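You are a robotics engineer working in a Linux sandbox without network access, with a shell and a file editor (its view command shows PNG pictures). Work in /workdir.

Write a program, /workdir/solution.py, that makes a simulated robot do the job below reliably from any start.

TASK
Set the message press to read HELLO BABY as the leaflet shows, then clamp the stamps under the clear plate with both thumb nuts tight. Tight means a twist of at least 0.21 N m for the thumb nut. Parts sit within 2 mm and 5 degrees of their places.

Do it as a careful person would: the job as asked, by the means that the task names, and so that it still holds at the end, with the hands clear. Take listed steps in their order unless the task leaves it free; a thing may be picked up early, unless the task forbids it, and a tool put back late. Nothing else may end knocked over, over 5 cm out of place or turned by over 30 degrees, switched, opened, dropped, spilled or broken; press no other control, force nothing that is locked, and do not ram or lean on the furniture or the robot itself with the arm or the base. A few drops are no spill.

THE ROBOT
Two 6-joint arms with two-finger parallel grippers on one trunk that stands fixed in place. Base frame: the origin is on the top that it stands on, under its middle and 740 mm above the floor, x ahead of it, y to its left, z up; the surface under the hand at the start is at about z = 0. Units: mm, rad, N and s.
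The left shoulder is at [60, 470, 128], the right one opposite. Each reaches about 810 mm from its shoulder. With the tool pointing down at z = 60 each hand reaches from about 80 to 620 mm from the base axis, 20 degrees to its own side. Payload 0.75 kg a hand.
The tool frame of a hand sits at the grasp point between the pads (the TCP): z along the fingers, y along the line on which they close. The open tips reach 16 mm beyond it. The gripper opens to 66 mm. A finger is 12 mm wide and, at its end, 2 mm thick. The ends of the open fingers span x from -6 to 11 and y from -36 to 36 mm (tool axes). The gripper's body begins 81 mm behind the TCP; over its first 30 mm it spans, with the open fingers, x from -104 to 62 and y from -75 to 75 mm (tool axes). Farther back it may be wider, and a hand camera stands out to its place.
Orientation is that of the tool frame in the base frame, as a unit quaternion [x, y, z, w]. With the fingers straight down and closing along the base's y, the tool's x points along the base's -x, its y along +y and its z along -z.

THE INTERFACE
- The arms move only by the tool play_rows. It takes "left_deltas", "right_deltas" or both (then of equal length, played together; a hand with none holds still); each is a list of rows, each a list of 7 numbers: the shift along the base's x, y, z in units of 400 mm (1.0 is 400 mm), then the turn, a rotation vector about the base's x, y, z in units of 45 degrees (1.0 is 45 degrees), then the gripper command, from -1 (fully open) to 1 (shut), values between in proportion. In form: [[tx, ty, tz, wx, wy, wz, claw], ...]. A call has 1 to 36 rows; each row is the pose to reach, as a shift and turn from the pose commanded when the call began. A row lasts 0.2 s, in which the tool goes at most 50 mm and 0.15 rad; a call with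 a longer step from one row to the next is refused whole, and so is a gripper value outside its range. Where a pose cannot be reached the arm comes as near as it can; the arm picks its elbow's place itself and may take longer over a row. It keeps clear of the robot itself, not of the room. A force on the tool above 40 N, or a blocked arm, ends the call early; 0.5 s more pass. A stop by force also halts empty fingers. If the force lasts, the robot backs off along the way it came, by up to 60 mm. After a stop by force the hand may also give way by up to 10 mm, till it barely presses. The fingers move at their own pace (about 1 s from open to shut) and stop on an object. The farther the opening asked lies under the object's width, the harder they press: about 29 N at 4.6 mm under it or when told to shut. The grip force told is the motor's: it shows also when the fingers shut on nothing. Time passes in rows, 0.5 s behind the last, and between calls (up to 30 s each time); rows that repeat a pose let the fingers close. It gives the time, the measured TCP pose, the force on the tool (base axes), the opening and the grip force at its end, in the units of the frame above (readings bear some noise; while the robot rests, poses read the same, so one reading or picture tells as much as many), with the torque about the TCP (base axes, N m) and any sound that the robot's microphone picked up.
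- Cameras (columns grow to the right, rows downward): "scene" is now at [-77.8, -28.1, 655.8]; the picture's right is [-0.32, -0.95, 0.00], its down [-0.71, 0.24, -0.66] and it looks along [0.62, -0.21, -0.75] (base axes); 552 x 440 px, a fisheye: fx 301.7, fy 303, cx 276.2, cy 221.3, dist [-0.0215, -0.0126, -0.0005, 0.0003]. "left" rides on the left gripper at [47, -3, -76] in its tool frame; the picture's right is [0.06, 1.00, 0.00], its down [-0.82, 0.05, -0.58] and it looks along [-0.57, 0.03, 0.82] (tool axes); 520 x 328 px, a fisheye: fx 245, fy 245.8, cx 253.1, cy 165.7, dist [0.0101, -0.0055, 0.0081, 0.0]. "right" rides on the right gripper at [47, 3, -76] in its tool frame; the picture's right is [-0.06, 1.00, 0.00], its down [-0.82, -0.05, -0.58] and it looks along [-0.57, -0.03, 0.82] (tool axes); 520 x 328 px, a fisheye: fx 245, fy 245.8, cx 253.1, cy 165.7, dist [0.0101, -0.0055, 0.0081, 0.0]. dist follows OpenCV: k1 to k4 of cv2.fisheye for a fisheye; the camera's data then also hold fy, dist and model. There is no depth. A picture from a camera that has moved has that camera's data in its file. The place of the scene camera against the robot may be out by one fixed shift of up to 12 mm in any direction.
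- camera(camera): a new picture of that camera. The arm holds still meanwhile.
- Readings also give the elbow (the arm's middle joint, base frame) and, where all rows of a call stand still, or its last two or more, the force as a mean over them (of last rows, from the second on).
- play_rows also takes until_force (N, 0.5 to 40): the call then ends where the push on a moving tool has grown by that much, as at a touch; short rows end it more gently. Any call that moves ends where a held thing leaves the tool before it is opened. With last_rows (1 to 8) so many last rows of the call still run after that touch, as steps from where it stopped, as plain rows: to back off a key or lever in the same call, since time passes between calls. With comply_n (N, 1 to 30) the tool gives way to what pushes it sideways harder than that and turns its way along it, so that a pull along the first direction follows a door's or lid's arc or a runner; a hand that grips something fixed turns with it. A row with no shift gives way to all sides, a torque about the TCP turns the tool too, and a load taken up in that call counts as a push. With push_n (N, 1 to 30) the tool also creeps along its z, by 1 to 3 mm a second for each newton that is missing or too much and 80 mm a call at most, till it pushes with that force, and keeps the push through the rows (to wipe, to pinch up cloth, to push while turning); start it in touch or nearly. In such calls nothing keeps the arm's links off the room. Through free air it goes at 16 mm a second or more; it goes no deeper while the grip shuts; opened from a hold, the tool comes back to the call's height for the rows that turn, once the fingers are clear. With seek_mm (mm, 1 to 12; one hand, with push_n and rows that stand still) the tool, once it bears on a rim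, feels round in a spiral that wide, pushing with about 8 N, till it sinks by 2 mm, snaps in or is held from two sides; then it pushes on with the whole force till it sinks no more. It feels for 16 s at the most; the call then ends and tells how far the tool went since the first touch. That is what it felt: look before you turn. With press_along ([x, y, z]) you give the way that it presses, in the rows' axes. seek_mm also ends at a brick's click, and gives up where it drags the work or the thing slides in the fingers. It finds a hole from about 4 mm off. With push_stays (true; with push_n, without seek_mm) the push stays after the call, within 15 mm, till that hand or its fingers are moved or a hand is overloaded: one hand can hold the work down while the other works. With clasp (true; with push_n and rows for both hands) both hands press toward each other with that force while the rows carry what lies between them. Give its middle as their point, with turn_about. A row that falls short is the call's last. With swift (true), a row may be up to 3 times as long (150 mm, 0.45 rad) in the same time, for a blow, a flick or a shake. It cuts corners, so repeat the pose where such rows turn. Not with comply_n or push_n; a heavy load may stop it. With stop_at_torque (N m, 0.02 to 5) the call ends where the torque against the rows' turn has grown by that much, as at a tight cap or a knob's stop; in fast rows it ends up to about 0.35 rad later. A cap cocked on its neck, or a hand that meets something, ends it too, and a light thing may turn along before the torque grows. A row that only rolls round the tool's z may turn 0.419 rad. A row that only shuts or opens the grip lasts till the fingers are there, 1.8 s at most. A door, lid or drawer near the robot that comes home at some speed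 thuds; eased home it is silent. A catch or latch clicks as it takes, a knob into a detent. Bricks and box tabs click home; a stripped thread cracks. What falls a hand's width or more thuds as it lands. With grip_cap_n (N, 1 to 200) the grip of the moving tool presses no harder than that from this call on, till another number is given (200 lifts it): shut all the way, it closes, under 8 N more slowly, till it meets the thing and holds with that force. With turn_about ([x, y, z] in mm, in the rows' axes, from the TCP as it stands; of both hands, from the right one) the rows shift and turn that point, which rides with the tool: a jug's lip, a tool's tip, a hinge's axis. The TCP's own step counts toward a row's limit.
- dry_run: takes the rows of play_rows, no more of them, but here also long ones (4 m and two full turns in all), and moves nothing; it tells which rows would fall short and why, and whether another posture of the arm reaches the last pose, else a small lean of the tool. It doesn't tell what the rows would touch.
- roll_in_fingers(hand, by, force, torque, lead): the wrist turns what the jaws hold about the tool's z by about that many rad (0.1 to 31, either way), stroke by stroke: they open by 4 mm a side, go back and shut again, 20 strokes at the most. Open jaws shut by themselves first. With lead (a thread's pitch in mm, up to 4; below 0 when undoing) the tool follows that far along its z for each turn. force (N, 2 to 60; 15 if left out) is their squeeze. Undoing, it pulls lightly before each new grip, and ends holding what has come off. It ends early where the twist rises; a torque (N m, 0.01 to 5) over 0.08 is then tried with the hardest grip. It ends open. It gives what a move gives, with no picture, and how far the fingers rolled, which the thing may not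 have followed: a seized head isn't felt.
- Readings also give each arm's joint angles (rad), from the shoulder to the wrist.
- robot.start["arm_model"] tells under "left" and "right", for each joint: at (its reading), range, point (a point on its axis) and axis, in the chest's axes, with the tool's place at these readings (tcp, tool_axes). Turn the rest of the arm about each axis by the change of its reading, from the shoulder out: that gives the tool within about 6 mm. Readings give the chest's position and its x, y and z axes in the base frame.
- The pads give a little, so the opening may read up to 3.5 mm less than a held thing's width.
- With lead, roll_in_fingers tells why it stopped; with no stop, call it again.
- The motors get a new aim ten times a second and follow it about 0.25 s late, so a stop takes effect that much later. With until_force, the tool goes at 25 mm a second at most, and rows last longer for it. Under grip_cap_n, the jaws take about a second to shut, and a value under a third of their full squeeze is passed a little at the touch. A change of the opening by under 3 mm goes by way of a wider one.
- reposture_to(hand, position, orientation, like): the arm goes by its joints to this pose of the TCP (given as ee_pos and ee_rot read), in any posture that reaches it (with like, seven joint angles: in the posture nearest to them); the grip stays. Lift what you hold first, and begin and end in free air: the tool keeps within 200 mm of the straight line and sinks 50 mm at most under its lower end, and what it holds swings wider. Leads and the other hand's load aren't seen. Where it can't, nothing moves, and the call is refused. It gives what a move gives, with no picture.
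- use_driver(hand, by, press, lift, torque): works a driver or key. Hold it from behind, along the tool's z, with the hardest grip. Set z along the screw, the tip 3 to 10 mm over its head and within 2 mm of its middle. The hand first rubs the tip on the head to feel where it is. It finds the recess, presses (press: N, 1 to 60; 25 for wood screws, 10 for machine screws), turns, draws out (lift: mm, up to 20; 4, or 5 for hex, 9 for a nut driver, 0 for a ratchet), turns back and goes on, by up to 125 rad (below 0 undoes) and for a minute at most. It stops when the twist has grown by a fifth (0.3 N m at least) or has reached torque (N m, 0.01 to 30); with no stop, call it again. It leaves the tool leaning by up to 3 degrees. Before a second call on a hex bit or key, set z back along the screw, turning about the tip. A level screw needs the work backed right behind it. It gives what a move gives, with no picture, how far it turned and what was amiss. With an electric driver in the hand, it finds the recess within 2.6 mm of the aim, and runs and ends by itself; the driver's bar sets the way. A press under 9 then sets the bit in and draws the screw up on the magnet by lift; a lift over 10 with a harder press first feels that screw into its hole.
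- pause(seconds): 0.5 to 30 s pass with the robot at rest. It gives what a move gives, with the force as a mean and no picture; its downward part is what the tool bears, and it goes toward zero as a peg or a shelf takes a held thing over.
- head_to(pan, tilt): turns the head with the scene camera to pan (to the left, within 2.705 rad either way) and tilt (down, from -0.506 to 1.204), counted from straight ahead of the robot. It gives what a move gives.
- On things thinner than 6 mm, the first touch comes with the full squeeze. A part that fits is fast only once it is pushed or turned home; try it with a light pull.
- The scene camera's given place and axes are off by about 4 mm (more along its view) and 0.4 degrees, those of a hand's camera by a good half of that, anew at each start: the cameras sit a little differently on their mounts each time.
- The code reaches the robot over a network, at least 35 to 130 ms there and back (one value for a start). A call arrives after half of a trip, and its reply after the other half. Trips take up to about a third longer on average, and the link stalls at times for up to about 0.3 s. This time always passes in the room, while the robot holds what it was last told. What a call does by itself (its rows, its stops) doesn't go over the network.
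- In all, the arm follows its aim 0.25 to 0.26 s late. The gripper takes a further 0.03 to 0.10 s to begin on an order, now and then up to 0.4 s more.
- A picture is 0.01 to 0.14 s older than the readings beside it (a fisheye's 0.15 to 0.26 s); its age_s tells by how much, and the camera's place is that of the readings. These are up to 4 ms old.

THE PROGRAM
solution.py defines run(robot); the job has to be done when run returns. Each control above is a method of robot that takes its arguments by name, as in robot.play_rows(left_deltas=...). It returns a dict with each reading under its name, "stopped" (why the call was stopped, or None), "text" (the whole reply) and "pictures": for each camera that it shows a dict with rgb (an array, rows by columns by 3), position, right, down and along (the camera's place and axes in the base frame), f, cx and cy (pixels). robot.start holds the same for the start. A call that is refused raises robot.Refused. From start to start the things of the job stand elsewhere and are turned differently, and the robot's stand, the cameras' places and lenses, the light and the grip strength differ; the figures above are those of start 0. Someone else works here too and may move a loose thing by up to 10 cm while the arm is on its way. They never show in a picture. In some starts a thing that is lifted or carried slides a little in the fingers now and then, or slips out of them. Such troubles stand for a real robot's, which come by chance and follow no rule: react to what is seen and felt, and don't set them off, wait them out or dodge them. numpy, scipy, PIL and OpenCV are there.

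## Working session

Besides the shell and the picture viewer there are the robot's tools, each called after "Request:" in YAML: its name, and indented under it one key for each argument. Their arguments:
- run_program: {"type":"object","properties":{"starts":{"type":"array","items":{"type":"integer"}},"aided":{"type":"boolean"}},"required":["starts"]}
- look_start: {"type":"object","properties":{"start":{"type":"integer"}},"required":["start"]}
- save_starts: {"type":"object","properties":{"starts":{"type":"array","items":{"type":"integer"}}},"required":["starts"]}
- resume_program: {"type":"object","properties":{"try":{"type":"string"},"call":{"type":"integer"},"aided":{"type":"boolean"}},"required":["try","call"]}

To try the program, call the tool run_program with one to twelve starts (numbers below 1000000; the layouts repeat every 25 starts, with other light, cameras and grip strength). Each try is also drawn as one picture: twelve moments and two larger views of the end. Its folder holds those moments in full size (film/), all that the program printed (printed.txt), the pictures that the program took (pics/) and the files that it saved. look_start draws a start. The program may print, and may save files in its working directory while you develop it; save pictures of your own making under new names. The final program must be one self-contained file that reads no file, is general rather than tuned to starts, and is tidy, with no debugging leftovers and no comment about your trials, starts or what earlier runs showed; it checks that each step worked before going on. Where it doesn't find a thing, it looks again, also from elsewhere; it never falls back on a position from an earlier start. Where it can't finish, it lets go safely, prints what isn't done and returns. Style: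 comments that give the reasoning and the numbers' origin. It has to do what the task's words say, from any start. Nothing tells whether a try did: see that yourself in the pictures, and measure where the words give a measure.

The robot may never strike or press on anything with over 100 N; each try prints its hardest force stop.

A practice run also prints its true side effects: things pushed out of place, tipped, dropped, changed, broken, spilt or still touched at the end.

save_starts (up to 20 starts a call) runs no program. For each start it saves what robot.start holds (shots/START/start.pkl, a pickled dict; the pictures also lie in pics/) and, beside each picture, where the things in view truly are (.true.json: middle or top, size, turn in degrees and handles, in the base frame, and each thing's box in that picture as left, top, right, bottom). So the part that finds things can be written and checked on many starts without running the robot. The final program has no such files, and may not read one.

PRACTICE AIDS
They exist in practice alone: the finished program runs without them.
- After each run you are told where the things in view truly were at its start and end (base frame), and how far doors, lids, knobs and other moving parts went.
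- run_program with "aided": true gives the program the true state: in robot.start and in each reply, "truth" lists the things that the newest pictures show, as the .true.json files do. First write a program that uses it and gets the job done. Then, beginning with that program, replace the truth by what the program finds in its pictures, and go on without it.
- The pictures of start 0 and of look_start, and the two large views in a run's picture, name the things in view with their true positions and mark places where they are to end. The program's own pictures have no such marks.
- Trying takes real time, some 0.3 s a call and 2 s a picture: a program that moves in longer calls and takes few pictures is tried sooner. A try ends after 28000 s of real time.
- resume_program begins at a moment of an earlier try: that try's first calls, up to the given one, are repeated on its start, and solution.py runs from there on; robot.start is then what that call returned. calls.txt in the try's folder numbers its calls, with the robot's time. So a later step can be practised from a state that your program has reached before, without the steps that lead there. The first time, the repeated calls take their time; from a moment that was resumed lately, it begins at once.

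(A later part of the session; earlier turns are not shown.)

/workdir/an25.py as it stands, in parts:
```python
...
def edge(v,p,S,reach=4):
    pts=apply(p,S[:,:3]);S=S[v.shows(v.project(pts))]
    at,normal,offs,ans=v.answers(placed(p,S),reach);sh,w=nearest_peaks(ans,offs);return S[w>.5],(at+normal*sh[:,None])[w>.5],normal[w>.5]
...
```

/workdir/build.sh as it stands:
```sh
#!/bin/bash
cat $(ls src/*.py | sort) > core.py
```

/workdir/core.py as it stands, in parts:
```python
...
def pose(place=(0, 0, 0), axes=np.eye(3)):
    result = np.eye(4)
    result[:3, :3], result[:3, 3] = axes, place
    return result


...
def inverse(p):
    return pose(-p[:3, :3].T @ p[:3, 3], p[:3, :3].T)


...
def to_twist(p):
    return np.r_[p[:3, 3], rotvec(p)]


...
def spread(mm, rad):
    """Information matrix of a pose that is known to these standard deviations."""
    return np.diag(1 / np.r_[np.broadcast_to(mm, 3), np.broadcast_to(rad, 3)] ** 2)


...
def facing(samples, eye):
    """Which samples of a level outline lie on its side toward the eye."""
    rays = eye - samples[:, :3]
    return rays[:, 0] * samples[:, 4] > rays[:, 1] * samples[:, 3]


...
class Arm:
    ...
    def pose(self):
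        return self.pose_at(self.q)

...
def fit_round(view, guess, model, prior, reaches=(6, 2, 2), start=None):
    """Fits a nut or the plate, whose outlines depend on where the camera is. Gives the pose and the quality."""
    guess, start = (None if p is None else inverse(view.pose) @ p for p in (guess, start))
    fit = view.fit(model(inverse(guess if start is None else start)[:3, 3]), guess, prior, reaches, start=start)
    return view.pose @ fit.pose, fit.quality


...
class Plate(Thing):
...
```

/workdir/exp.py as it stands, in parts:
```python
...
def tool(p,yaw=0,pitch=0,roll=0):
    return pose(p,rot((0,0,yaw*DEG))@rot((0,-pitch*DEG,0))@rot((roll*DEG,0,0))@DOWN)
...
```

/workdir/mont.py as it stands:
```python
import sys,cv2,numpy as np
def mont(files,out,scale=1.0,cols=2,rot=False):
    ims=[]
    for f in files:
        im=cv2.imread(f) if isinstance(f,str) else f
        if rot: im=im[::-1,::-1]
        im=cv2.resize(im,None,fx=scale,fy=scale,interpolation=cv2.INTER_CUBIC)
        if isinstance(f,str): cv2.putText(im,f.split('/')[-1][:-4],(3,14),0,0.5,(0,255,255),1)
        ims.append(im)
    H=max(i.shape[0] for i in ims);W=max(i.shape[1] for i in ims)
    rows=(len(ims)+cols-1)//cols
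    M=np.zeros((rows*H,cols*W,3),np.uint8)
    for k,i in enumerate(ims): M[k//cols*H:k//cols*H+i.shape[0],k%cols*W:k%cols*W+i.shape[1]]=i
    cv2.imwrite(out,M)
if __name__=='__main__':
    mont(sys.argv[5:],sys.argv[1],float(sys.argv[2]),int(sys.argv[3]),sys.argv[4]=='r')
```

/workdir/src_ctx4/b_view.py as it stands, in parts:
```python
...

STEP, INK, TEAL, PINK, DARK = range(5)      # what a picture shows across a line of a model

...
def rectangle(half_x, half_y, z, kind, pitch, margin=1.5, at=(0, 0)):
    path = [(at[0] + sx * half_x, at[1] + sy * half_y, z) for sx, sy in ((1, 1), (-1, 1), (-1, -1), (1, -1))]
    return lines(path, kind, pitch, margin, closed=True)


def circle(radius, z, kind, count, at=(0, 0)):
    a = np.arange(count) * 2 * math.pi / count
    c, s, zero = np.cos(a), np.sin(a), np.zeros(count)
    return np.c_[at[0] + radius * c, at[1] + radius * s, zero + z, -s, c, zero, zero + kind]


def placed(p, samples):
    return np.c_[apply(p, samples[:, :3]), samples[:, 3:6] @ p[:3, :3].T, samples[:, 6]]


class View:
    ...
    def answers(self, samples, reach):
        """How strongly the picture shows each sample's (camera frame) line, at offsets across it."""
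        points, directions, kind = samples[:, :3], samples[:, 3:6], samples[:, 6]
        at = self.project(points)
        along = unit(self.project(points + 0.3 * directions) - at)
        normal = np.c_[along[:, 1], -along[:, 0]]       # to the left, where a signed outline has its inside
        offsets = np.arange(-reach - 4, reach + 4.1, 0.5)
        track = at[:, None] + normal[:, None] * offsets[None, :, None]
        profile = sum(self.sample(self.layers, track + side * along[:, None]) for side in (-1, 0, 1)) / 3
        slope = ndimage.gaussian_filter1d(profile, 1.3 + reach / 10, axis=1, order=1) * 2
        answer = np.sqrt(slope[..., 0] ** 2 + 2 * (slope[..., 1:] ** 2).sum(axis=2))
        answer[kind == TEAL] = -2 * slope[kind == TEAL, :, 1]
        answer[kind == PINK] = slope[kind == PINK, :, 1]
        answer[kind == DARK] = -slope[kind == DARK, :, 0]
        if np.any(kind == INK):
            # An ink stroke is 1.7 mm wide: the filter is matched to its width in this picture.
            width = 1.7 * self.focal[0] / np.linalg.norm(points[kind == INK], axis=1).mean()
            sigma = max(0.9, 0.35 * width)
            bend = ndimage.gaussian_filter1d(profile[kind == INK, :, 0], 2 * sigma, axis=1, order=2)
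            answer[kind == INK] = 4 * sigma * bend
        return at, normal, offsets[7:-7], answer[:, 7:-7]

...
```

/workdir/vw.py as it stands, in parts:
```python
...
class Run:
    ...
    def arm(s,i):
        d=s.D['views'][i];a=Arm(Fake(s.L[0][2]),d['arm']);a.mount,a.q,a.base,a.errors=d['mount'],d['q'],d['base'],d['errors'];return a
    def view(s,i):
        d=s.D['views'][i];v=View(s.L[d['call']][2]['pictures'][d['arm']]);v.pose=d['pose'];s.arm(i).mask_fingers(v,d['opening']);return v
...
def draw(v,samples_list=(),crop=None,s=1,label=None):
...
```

```bash
cd /workdir; grep -n "" runs/013_start13/notes.txt | sed -n '/checkpoint 215/,$p' | cut -c1-200 | head -90; cat an25.py an26.py
```

```text
225:[c215 v87 t330] checkpoint 215
226:[c215 v87 t330] MOVE plate [487.04 173.95   0.82] left 0.09 42.4 True [301.44 -31.07]
227:[c217 v88 t339]   plate 0.87
228:[c217 v88 t339] measure plate [ 1.   -0.11 -0.73  3.66  3.36  1.67]
229:[c219 v88 t342] gripped plate 26.9 -0.4
230:[c220 v89 t342]   load 0.57 0.57 [  0.6    0.14  -0.85  10.15 -19.42   4.75] 26.9
231:[c222 v90 t346]   load 0.46 0.41 [  0.11   0.07  -0.72   1.75 -20.52  -1.72] 26.9
232:[c222 v90 t346]   press 0.9 259 [-0.41 -1.27  0.93 -5.41 -4.19  2.68]
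233:[c224 v91 t347]   load 0.62 0.5 [  0.11  -0.92  -0.51 -42.07 -15.49   2.33] 26.9
234:[c224 v91 t347]   press 0.87 231 [ 0.39 -0.95  0.09 -3.65 -1.9   3.26]
235:[c224 v91 t347] insert 0 12.0 [  0.58  -0.49   8.59 -45.87 -17.52   2.16] -3.75
236:[c226 v92 t349]   load 0.67 0.56 [ -0.06  -0.67   0.5  -22.52  14.35   1.68] 26.9
237:[c226 v92 t349]   press 0.85 230 [ 0.22 -0.53 -0.22 -1.49  0.25  2.03]
238:[c226 v92 t349] insert 0 7.0 [  0.28  -0.42   4.92 -28.7   13.05   3.51] -3.73
239:[c228 v93 t351]   load 0.55 0.53 [  0.05  -0.48   0.1  -15.6    1.5    1.69] 26.9
240:[c228 v93 t351]   press 0.86 226 [ 0.2  -0.32  0.16 -2.15 -0.15  3.35]
241:[c228 v93 t351] insert 0 0.5 [  0.42  -0.73   3.68 -14.8    5.03   7.22] 2.3
242:[c230 v94 t352]   load 0.45 0.48 [ -0.19  -0.1   -0.96  -7.15 -15.99  -2.21] 26.9
243:[c230 v94 t352]   press 0.88 257 [ 0.17 -1.11  2.66 -5.05 -8.12 -0.69]
244:[c232 v95 t354]   load 0.49 0.51 [-0.15  0.16  0.07  4.31  9.62 -3.77] 26.9
245:[c232 v95 t354]   press 0.86 249 [ 0.03 -0.75 -0.52 -1.9  -3.99  2.72]
246:[c232 v95 t354] insert 1 12.0 [-0.62  1.27 19.69  8.33 11.06 -4.49] 4.43
247:[c234 v96 t356]   load 0.56 0.55 [0.39 0.16 0.91 8.78 0.31 5.39] 26.9
248:[c234 v96 t356]   press 0.88 264 [ 0.54 -0.92  0.62 -5.28 -3.48  2.5 ]
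249:[c236 v97 t357]   load 0.53 0.44 [  0.1   -0.5    1.01 -15.91  13.29   2.89] 26.9
250:[c236 v97 t357]   press 0.88 242 [ 0.18 -1.12  0.05 -2.47 -1.94  2.77]
251:[c236 v97 t357] insert 2 12.0 [ 1.63  2.23 18.46 -5.17 20.03 -1.5 ] 4.9
252:[c238 v98 t359]   load 0.46 0.47 [-0.07 -0.07  0.38  0.41  6.72 -0.57] 26.9
253:[c238 v98 t359]   press 0.87 252 [ 1.39 -0.96  1.41 -4.89 -4.63  4.23]
254:[c240 v99 t360]   load 0.51 0.48 [ 0.01  0.02 -0.09 -1.83 -2.71 -0.18] 26.9
255:[c240 v99 t360]   press 0.85 234 [-0.05 -1.34 -0.3  -3.04 -3.39  0.56]
256:[c240 v99 t360] insert 3 12.0 [-0.16 -1.16 12.39  0.4  -3.63 -0.51] -1.23
257:[c242 v100 t362]   load 0.61 0.47 [  0.03  -0.32  -1.28  -9.82 -22.65   1.17] 26.9
258:[c242 v100 t362]   press 0.85 231 [ 0.13 -1.   -0.97 -0.97 -2.01  2.26]
259:[c242 v100 t362] insert 3 7.0 [ -0.06  -0.99   8.96  -9.38 -20.74   0.33] 0.87
260:[c244 v101 t364]   load 0.47 0.47 [-0.27  0.23  0.51  5.71 18.62 -2.13] 26.9
261:[c244 v101 t364]   press 0.85 257 [ 1.3  -0.43  0.38 -3.96 -4.93  3.79]
262:[c246 v102 t365]   load 0.53 0.47 [-0.26 -0.13 -0.48 -6.91  3.06 -3.99] 26.9
263:[c246 v102 t365]   press 0.85 247 [ 0.27 -1.12 -0.29 -2.9  -5.68  1.84]
264:[c246 v102 t365] insert 4 12.0 [-1.2   0.2  19.45  7.53  6.72 -5.29] 7.26
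265:[c248 v103 t367]   load 0.47 0.47 [-0.22  0.57  0.75 28.81 22.1  -4.  ] 26.9
266:[c248 v103 t367]   press 0.86 265 [ 0.09 -1.41 -0.95 -1.94 -3.85  3.81]
267:[c250 v104 t368]   load 0.58 0.49 [  0.73  -0.46   0.11 -19.62 -28.19   9.62] 26.9
268:[c250 v104 t368]   press 0.86 235 [ 0.08 -1.13 -0.33 -1.65 -2.37  1.45]
269:[c250 v104 t368] insert 5 12.0 [  0.25  -0.36  13.99 -16.92 -20.99   9.79] 2.52
270:[c252 v105 t370]   load 0.51 0.48 [ -0.01  -0.27  -0.65 -11.87 -12.85   0.91] 26.9
271:[c252 v105 t370]   press 0.87 253 [-0.73 -1.75  0.92 -2.59 -6.09  2.17]
272:[c254 v106 t372]   load 0.58 0.5 [ 0.08  0.2  -0.05  6.74 -2.35  1.3 ] 26.9
273:[c254 v106 t372]   press 0.86 237 [ 0.07 -1.12 -0.12 -3.46 -1.42  1.7 ]
274:[c254 v106 t372] insert 6 12.0 [ 0.53 -0.51 12.61  1.18  1.28  2.09] -0.36
275:[c256 v107 t373]   load 0.54 0.48 [  0.06  -0.15  -0.84 -12.69 -19.87  -0.68] 26.9
276:[c256 v107 t373]   press 0.85 229 [ 0.45 -0.83  0.05 -2.62  0.92  2.84]
277:[c256 v107 t373] insert 6 7.0 [  0.93  -0.63   9.03 -11.88 -15.99   2.06] 2.0
278:[c258 v108 t375]   load 0.46 0.51 [  0.02  -0.81   0.23 -25.49   0.9    1.99] 26.9
279:[c258 v108 t375]   press 0.86 258 [-0.29 -1.8   1.21 -3.8  -3.92  0.62]
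280:[c260 v109 t376]   load 0.6 0.6 [-0.07  0.83  0.37 30.01 13.2  -1.54] 27.3
281:[c260 v109 t376]   press 0.84 249 [ 0.22 -0.96 -0.19 -3.   -2.64  1.17]
282:[c260 v109 t376] insert 7 12.0 [ 0.07  3.42 22.34 39.08 15.12 -0.37] 8.55
283:[c261 v109 t378] TROUBLE the plate does not go into its place
284:[c264 v110 t382]   load 0.52 0.52 [-0.04  0.05 -0.06  1.98  3.18  1.66] 27.3
285:[c265 v110 t384]   down 1 2.53
286:[c268 v110 t388] checkpoint 268
287:[c268 v110 t388] MOVE plate [141.38  20.3    1.53] left 0.17 42.4 True [301.44 -31.07]
288:[c270 v111 t396]   plate 0.8
289:[c270 v111 t396] measure plate [ -0.19   0.36  -1.68   1.86  -2.94 -14.87]
290:[c272 v111 t399] gripped plate 27.0 -0.53
291:[c273 v112 t399]   load 0.37 0.32 [-0.09 -0.03 -0.07 -3.16 13.05 -3.95] 27.0
292:[c275 v113 t408]   load 0.55 0.49 [-0.24  0.04 -0.79  1.23 32.81 -3.93] 27.0
293:[c275 v113 t408]   press 0.88 245 [ 0.02 -1.14  0.7  -3.77 -2.8   2.23]
294:[c277 v114 t409]   load 0.49 0.49 [ -0.06  -0.29  -0.57 -14.35  10.53  -0.04] 27.0
295:[c277 v114 t409]   press 0.86 238 [ 0.82 -0.47 -0.2  -1.03 -3.53  3.01]
296:[c277 v114 t409] insert 0 12.0 [  0.63  -0.87  13.69 -15.93  13.12   5.8 ] 1.36
297:[c279 v115 t411]   load 0.49 0.39 [ -0.09  -0.32  -0.21 -10.51   7.49  -1.21] 27.0
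298:[c279 v115 t411]   press 0.86 259 [-0.27 -1.35  0.48 -5.81 -2.91 -0.38]
299:[c281 v116 t412]   load 0.57 0.47 [  0.18   0.1    0.24   2.18 -12.55  -1.16] 27.0
300:[c281 v116 t412]   press 0.85 233 [ 0.35 -0.7  -0.01 -0.98  0.16  1.55]
301:[c281 v116 t412] insert 1 12.0 [ -0.6    0.38  12.06  -4.27 -17.23  -0.62] -0.66
302:[c283 v117 t414]   load 0.65 0.53 [-0.12  0.86  0.08 36.3   3.39  2.02] 27.0
303:[c283 v117 t414]   press 0.85 227 [-0.06 -0.71  0.36 -1.65 -0.79  0.63]
304:[c283 v117 t414] insert 1 7.0 [-0.93  1.19  7.2  31.98  2.05  1.12] -0.0
305:[c285 v118 t416]   load 0.48 0.47 [ 0.08 -0.24 -0.39 -9.85  5.38 -0.02] 27.0
306:[c285 v118 t416]   press 0.87 247 [ 0.62 -0.9   1.6  -4.48 -4.89  0.9 ]
307:[c287 v119 t417]   load 0.5 0.48 [-0.06 -0.03 -0.05 -1.7   5.14  0.14] 27.0
308:[c287 v119 t417]   press 0.87 233 [ 0.67 -0.78  0.33 -3.65 -2.79  3.62]
309:[c287 v119 t417] insert 2 12.0 [ 0.08 -0.09 11.42  1.34  5.28 -0.74] -1.81
310:[c289 v120 t419]   load 0.65 0.51 [ -0.02   0.77   1.19  35.79 -19.61   2.26] 27.0
311:[c289 v120 t419]   press 0.86 229 [ 0.5  -0.76  0.31 -3.32  0.33  2.38]
312:[c289 v120 t419] insert 2 7.0 [ -0.11   1.31   7.57  39.73 -21.59  -0.41] -1.92
313:[c291 v121 t420]   load 0.57 0.56 [ 0.03  0.06 -0.69  0.02  7.06 -0.64] 27.0
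314:[c291 v121 t420]   press 0.87 259 [ 0.25 -1.53  1.12 -8.27 -0.49  1.11]
from vw import *; import re
from scipy.optimize import least_squares
def edge(v,p,S,reach=4):
    pts=apply(p,S[:,:3]);S=S[v.shows(v.project(pts))]
    at,normal,offs,ans=v.answers(placed(p,S),reach);sh,w=nearest_peaks(ans,offs);return S[w>.5],(at+normal*sh[:,None])[w>.5],normal[w>.5]
data=[];ims=[]
for run in('013_start13','013_start3'):
    R=Run(run);T=open(f'runs/{run}/notes.txt').read()
    for i,q in re.findall(r'v(\d+) t\d+\]   plate ([\d.]+)',T):
        i=int(i)
        if float(q)<.77: continue
        v=R.view(i);t=[t for t in R.L[R.D['views'][i]['call']][2]['truth'] if 'plate' in t['name']][0]
        tp=[t for t in R.L[0][2]['truth'] if 'press' in t['name']][0]['centre'][:2]
        g=flat(*(np.array(t['centre'][:2])-tp+R.press[:2,3]),0,(t['yaw']+90)*DEG);P,_=fit_round(v,g,plate_lines,spread((7,7,4),(.015,.015,.05)),(18,8,4,2,2))
        foot=np.vstack([rectangle(39,99,0,DARK,4,8)]);c=inverse(v.pose)@P
        f=v.fit(foot,c,spread(4,(.02,.02,.03)),(4,2,2,2));c2=f.pose;eye=inverse(c2)[:3,3]
        up,lo=circle(14,33,TEAL,60),circle(14,23,TEAL,60)
        U=edge(v,c2,up[~facing(up,eye)],6);L=edge(v,c2,lo[facing(lo,eye)],6)
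        data.append((v,c2,U,L));print(run,i,round(f.quality,2),to_twist(inverse(c)@c2)*[1,1,1,1e3,1e3,1e3],'eye',eye,len(U[0]),len(L[0]))
for k,name in((2,'upper'),(3,'lower')):
    def res(x):
        o=[]
        for d in data:
            S,px,n=d[k];pts=np.c_[unit(S[:,:2])*x[0],np.full(len(S),x[1])];o.append(((d[0].project(apply(d[1],pts))-px)*n).sum(1))
        return np.concatenate(o)
    r=least_squares(res,[14,30],loss='cauchy',f_scale=.5);print(name,r.x,np.median(np.abs(r.fun)))
v,c,U,L=data[1]
mont([draw(d[0],[(apply(d[1],np.vstack([d[2][0][:,:3],d[3][0][:,:3]])),(0,0,255))],crop=(d[0].project(apply(d[1],(0,0,28.))),45),s=6) for d in data[:6]],'v/a.png',1,3)
from vw import *
ims=[]
for run,ids in(('013_start13',(90,94,109,309)),('013_start3',(85,104))):
  R=Run(run)
  for i in ids:
    v=R.view(i);r,g,b=np.moveaxis(np.log(cv2.GaussianBlur(v.rgb,(0,0),.8)+8),-1,0);x=(r-g)
    x=np.clip((x-np.median(x))*900+128,0,255).astype(np.uint8)
    ims+=[draw(v,s=1,label=str(i))[:220],cv2.cvtColor(x,cv2.COLOR_GRAY2BGR)[:220]]
mont(ims,'v/a.png',1,4)
```

```bash
cd /workdir; cat > an27.py <<'E'
from vw import *
ims=[]
for run,ids in(('013_start13',(89,90,93,109)),('013_start3',(84,85,88,104))):
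  R=Run(run)
  for i in ids:
    v=R.view(i);r,g,b=np.moveaxis(np.log(cv2.GaussianBlur(v.rgb,(0,0),.8)+8),-1,0);x=(r-g)
    x=np.clip((x-np.median(x))*900+128,0,255).astype(np.uint8)
    ims+=[draw(v,s=1,label=str(i))[:260],cv2.cvtColor(x,cv2.COLOR_GRAY2BGR)[:260]]
mont(ims,'v/a.png',1,4)
E
python an27.py
```

```text
(no output)
```

View /workdir/v/a.png

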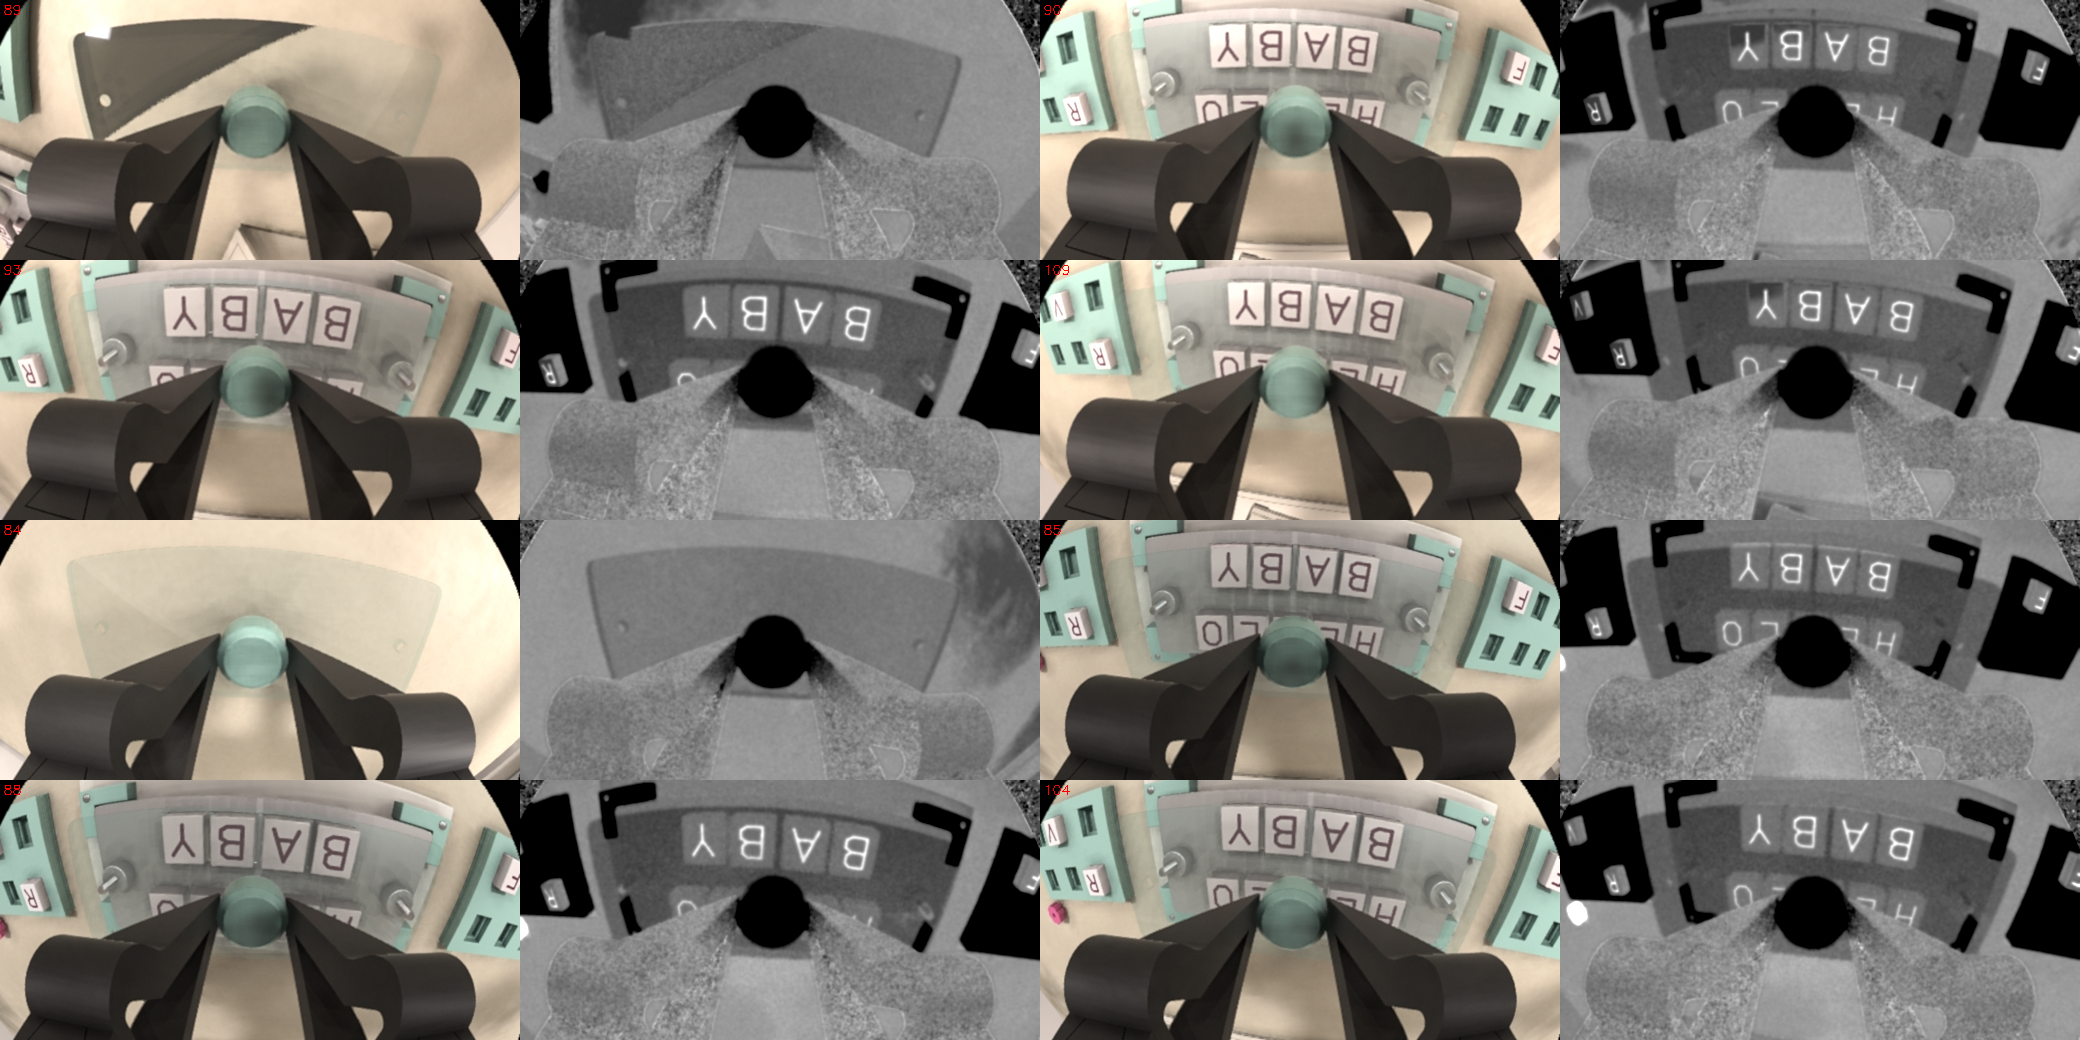

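```bash
cd /workdir; python - <<'E'
import re
p='src/b_view.py';s=open(p).read()
s=s.replace("STEP, INK, TEAL, PINK, DARK = range(5)      # what","STEP, INK, TEAL, PINK, DARK, CLEAR = range(6)      # what")
s=s.replace("""        if np.any(kind == INK):
""","""        if np.any(kind == CLEAR):
            # The clear plate takes about 4 % of the red from what lies under it; far stronger steps are not its edge.
            tint = profile[kind == CLEAR, :, 1] / (profile[kind == CLEAR, :, 0] + 8)
            faint = -1000 * ndimage.gaussian_filter1d(tint, 1.8 + reach / 10, axis=1, order=1)
            answer[kind == CLEAR] = faint * (ndimage.maximum_filter1d(np.abs(faint), 11, axis=1) < 22)
        if np.any(kind == INK):
""")
open(p,'w').write(s)
E
./build.sh; cat > an28.py <<'E'
from vw import *; import re
from scipy.optimize import least_squares
def model(eye,hx=39,hy=99,top=4):
    upper, lower = circle(13.7, 33.5, TEAL, 28), circle(13.7, 21.7, TEAL, 28)
    a,b=rectangle(hx,hy,top,CLEAR,5,8),rectangle(hx,hy,0,CLEAR,5,8)
    return np.vstack([a[~facing(a,eye)],b[facing(b,eye)],upper[~facing(upper, eye)], lower[facing(lower, eye)]])
ims=[]
if __name__=='__main__':
 for run,ids in(('013_start13',(89,90,91,92,93,94,95,109)),('013_start3',(84,85,86,87,88,89,90,104))):
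  R=Run(run);H=inverse(Plate.grasps[0].tool)
  for i in ids:
    v=R.view(i);a=R.arm(i);tool=v.pose@inverse(a.mount)
    best=max(((fit_round(v,tool@inverse(g.tool),model,spread(2,(.04,.04,.05)),(8,4,2,2)),g) for g in Plate.grasps[::21] ),key=lambda f:f[0][1])
    (p,q),g=best;h=inverse(tool)@p
    print(run,i,round(q,2),to_twist(g.tool@h)*[1,1,1,1e3,1e3,1e3])
    c=inverse(v.pose)@p;S=model(inverse(c)[:3,3]);ims.append(draw(v,[(placed(c,S),(0,0,255))],label=str(i))[:260])
    if i in (90,84):
        at,n,o,ans=v.answers(placed(c,S),3);print(np.round(ans[:,len(o)//2]).astype(int))
 mont(ims,'v/a.png',1,4)
E
python an28.py
```

```text
013_start13 89 0.57 [ -0.06  -0.12   1.8    0.02 -21.09  12.2 ]
013_start13 90 0.6 [-0.86  0.01  2.71 -0.49 -1.8   4.26]
[ 0  4  5  6 -1 -7 -8 -6 -6 -7 -7 -8 -8  6  6  6  7  7  6  7  6  6  7  7  2 -1  3  1  1  3 -2  1  0  2  1 -4  1 -1 -1  4  7  6  6  7  7  6  6  6  6  4 -2 -2  3 -4  3  1  0 -2 -1  3 -3  0  2  6  8  6  0  5  7  7  6  5  6
  5  4  3  3  4  4  4  4  4  5  5  6  5  6  5  6  6  6  6  6  6  6  6  6  3  5  7  3  1  2  2  3  2  4  5  5  6  6  4  4  3  3  1  2 13 11  8  8  9  9 10 10  9  8 12]
013_start13 91 0.77 [ 0.79 -0.01  2.44  2.74  4.7   3.98]
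013_start13 92 0.72 [ 0.79 -0.09  2.33  5.1   0.15  3.54]
013_start13 93 0.72 [ -0.82  -0.77   2.32  11.57 -24.92   4.91]
013_start13 94 0.59 [ 0.85 -0.06  2.57 -2.85 -0.56  5.23]
013_start13 95 0.53 [  0.93  -0.06   1.91 -10.13  38.97   5.1 ]
013_start13 109 0.57 [-0.88  0.88  3.04 33.72  0.85  7.2 ]
013_start3 84 0.6 [ 0.02 -0.07  2.65 -4.27 12.97 -7.53]
[ 6  6  6  7  7  6  7  7  6  7  7  7  5 -1 -2  1 -2 -2  2  1 -3  0  0 -2 -1 10  3  7  7  6  7  6  6  6  8  8  8  3 -1  3  0  1 -2  1  1  0  2 -3  1 -1  6  7  6  7  8  6  7  6  5  5  4  4  3  2  2  2  3  3  3  5  4  3  3
  4  3  4  4  3  4  4  3  4  4  4  4  4  2  3  3  3  3  4  4  4  3  5  4  3  5  4  6  4  3  4  4  4  4  3  2  3  5  5  5  5  4  6  7 15 15 14 13 11  7 12 13 15 14 15]
013_start3 85 0.62 [  0.09   0.49   1.99 -10.63  31.18  -8.58]
013_start3 86 0.76 [-0.16  0.17  2.7   4.94 -3.9  -7.43]
013_start3 87 0.73 [-0.16  0.22  2.67  4.98 -3.81 -7.49]
013_start3 88 0.74 [-0.17  0.43  2.66 13.03 -0.99 -5.58]
013_start3 89 0.61 [  0.18  -1.09  -0.11 -37.95 -25.94  -3.2 ]
013_start3 90 0.65 [  0.23  -1.07   2.92 -31.17   6.87  -5.03]
[-15 -13 -12 -11  -5  -7  -5  -4 -11   7   6   8   6   1   3  -2  -2  -1   4  -3   2   4   1   1  -2  -5   2   8   7   6   7   6   8   7   7   7   3   0  -5   1   1  -2  -2   3   0   0   3  -1   3  -1   6   6   5   6
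   7   7   6   7   7   7   6   7   7   3   5   7   6   6   6   7   6   7   6   5   6   6   5   5   5   5   6   5   6   6   6   5   5   5   5   7   7   6   6   6   5   6   3   4   7   7   5   4   3   3   5   4   5   3
   4   3   3   2   2   0   1   1   3   8   9   8   8   8   9   7   7   9   8   9]
013_start3 104 0.4 [ -0.8    1.02   2.38   9.75  -2.43 -14.47]
```

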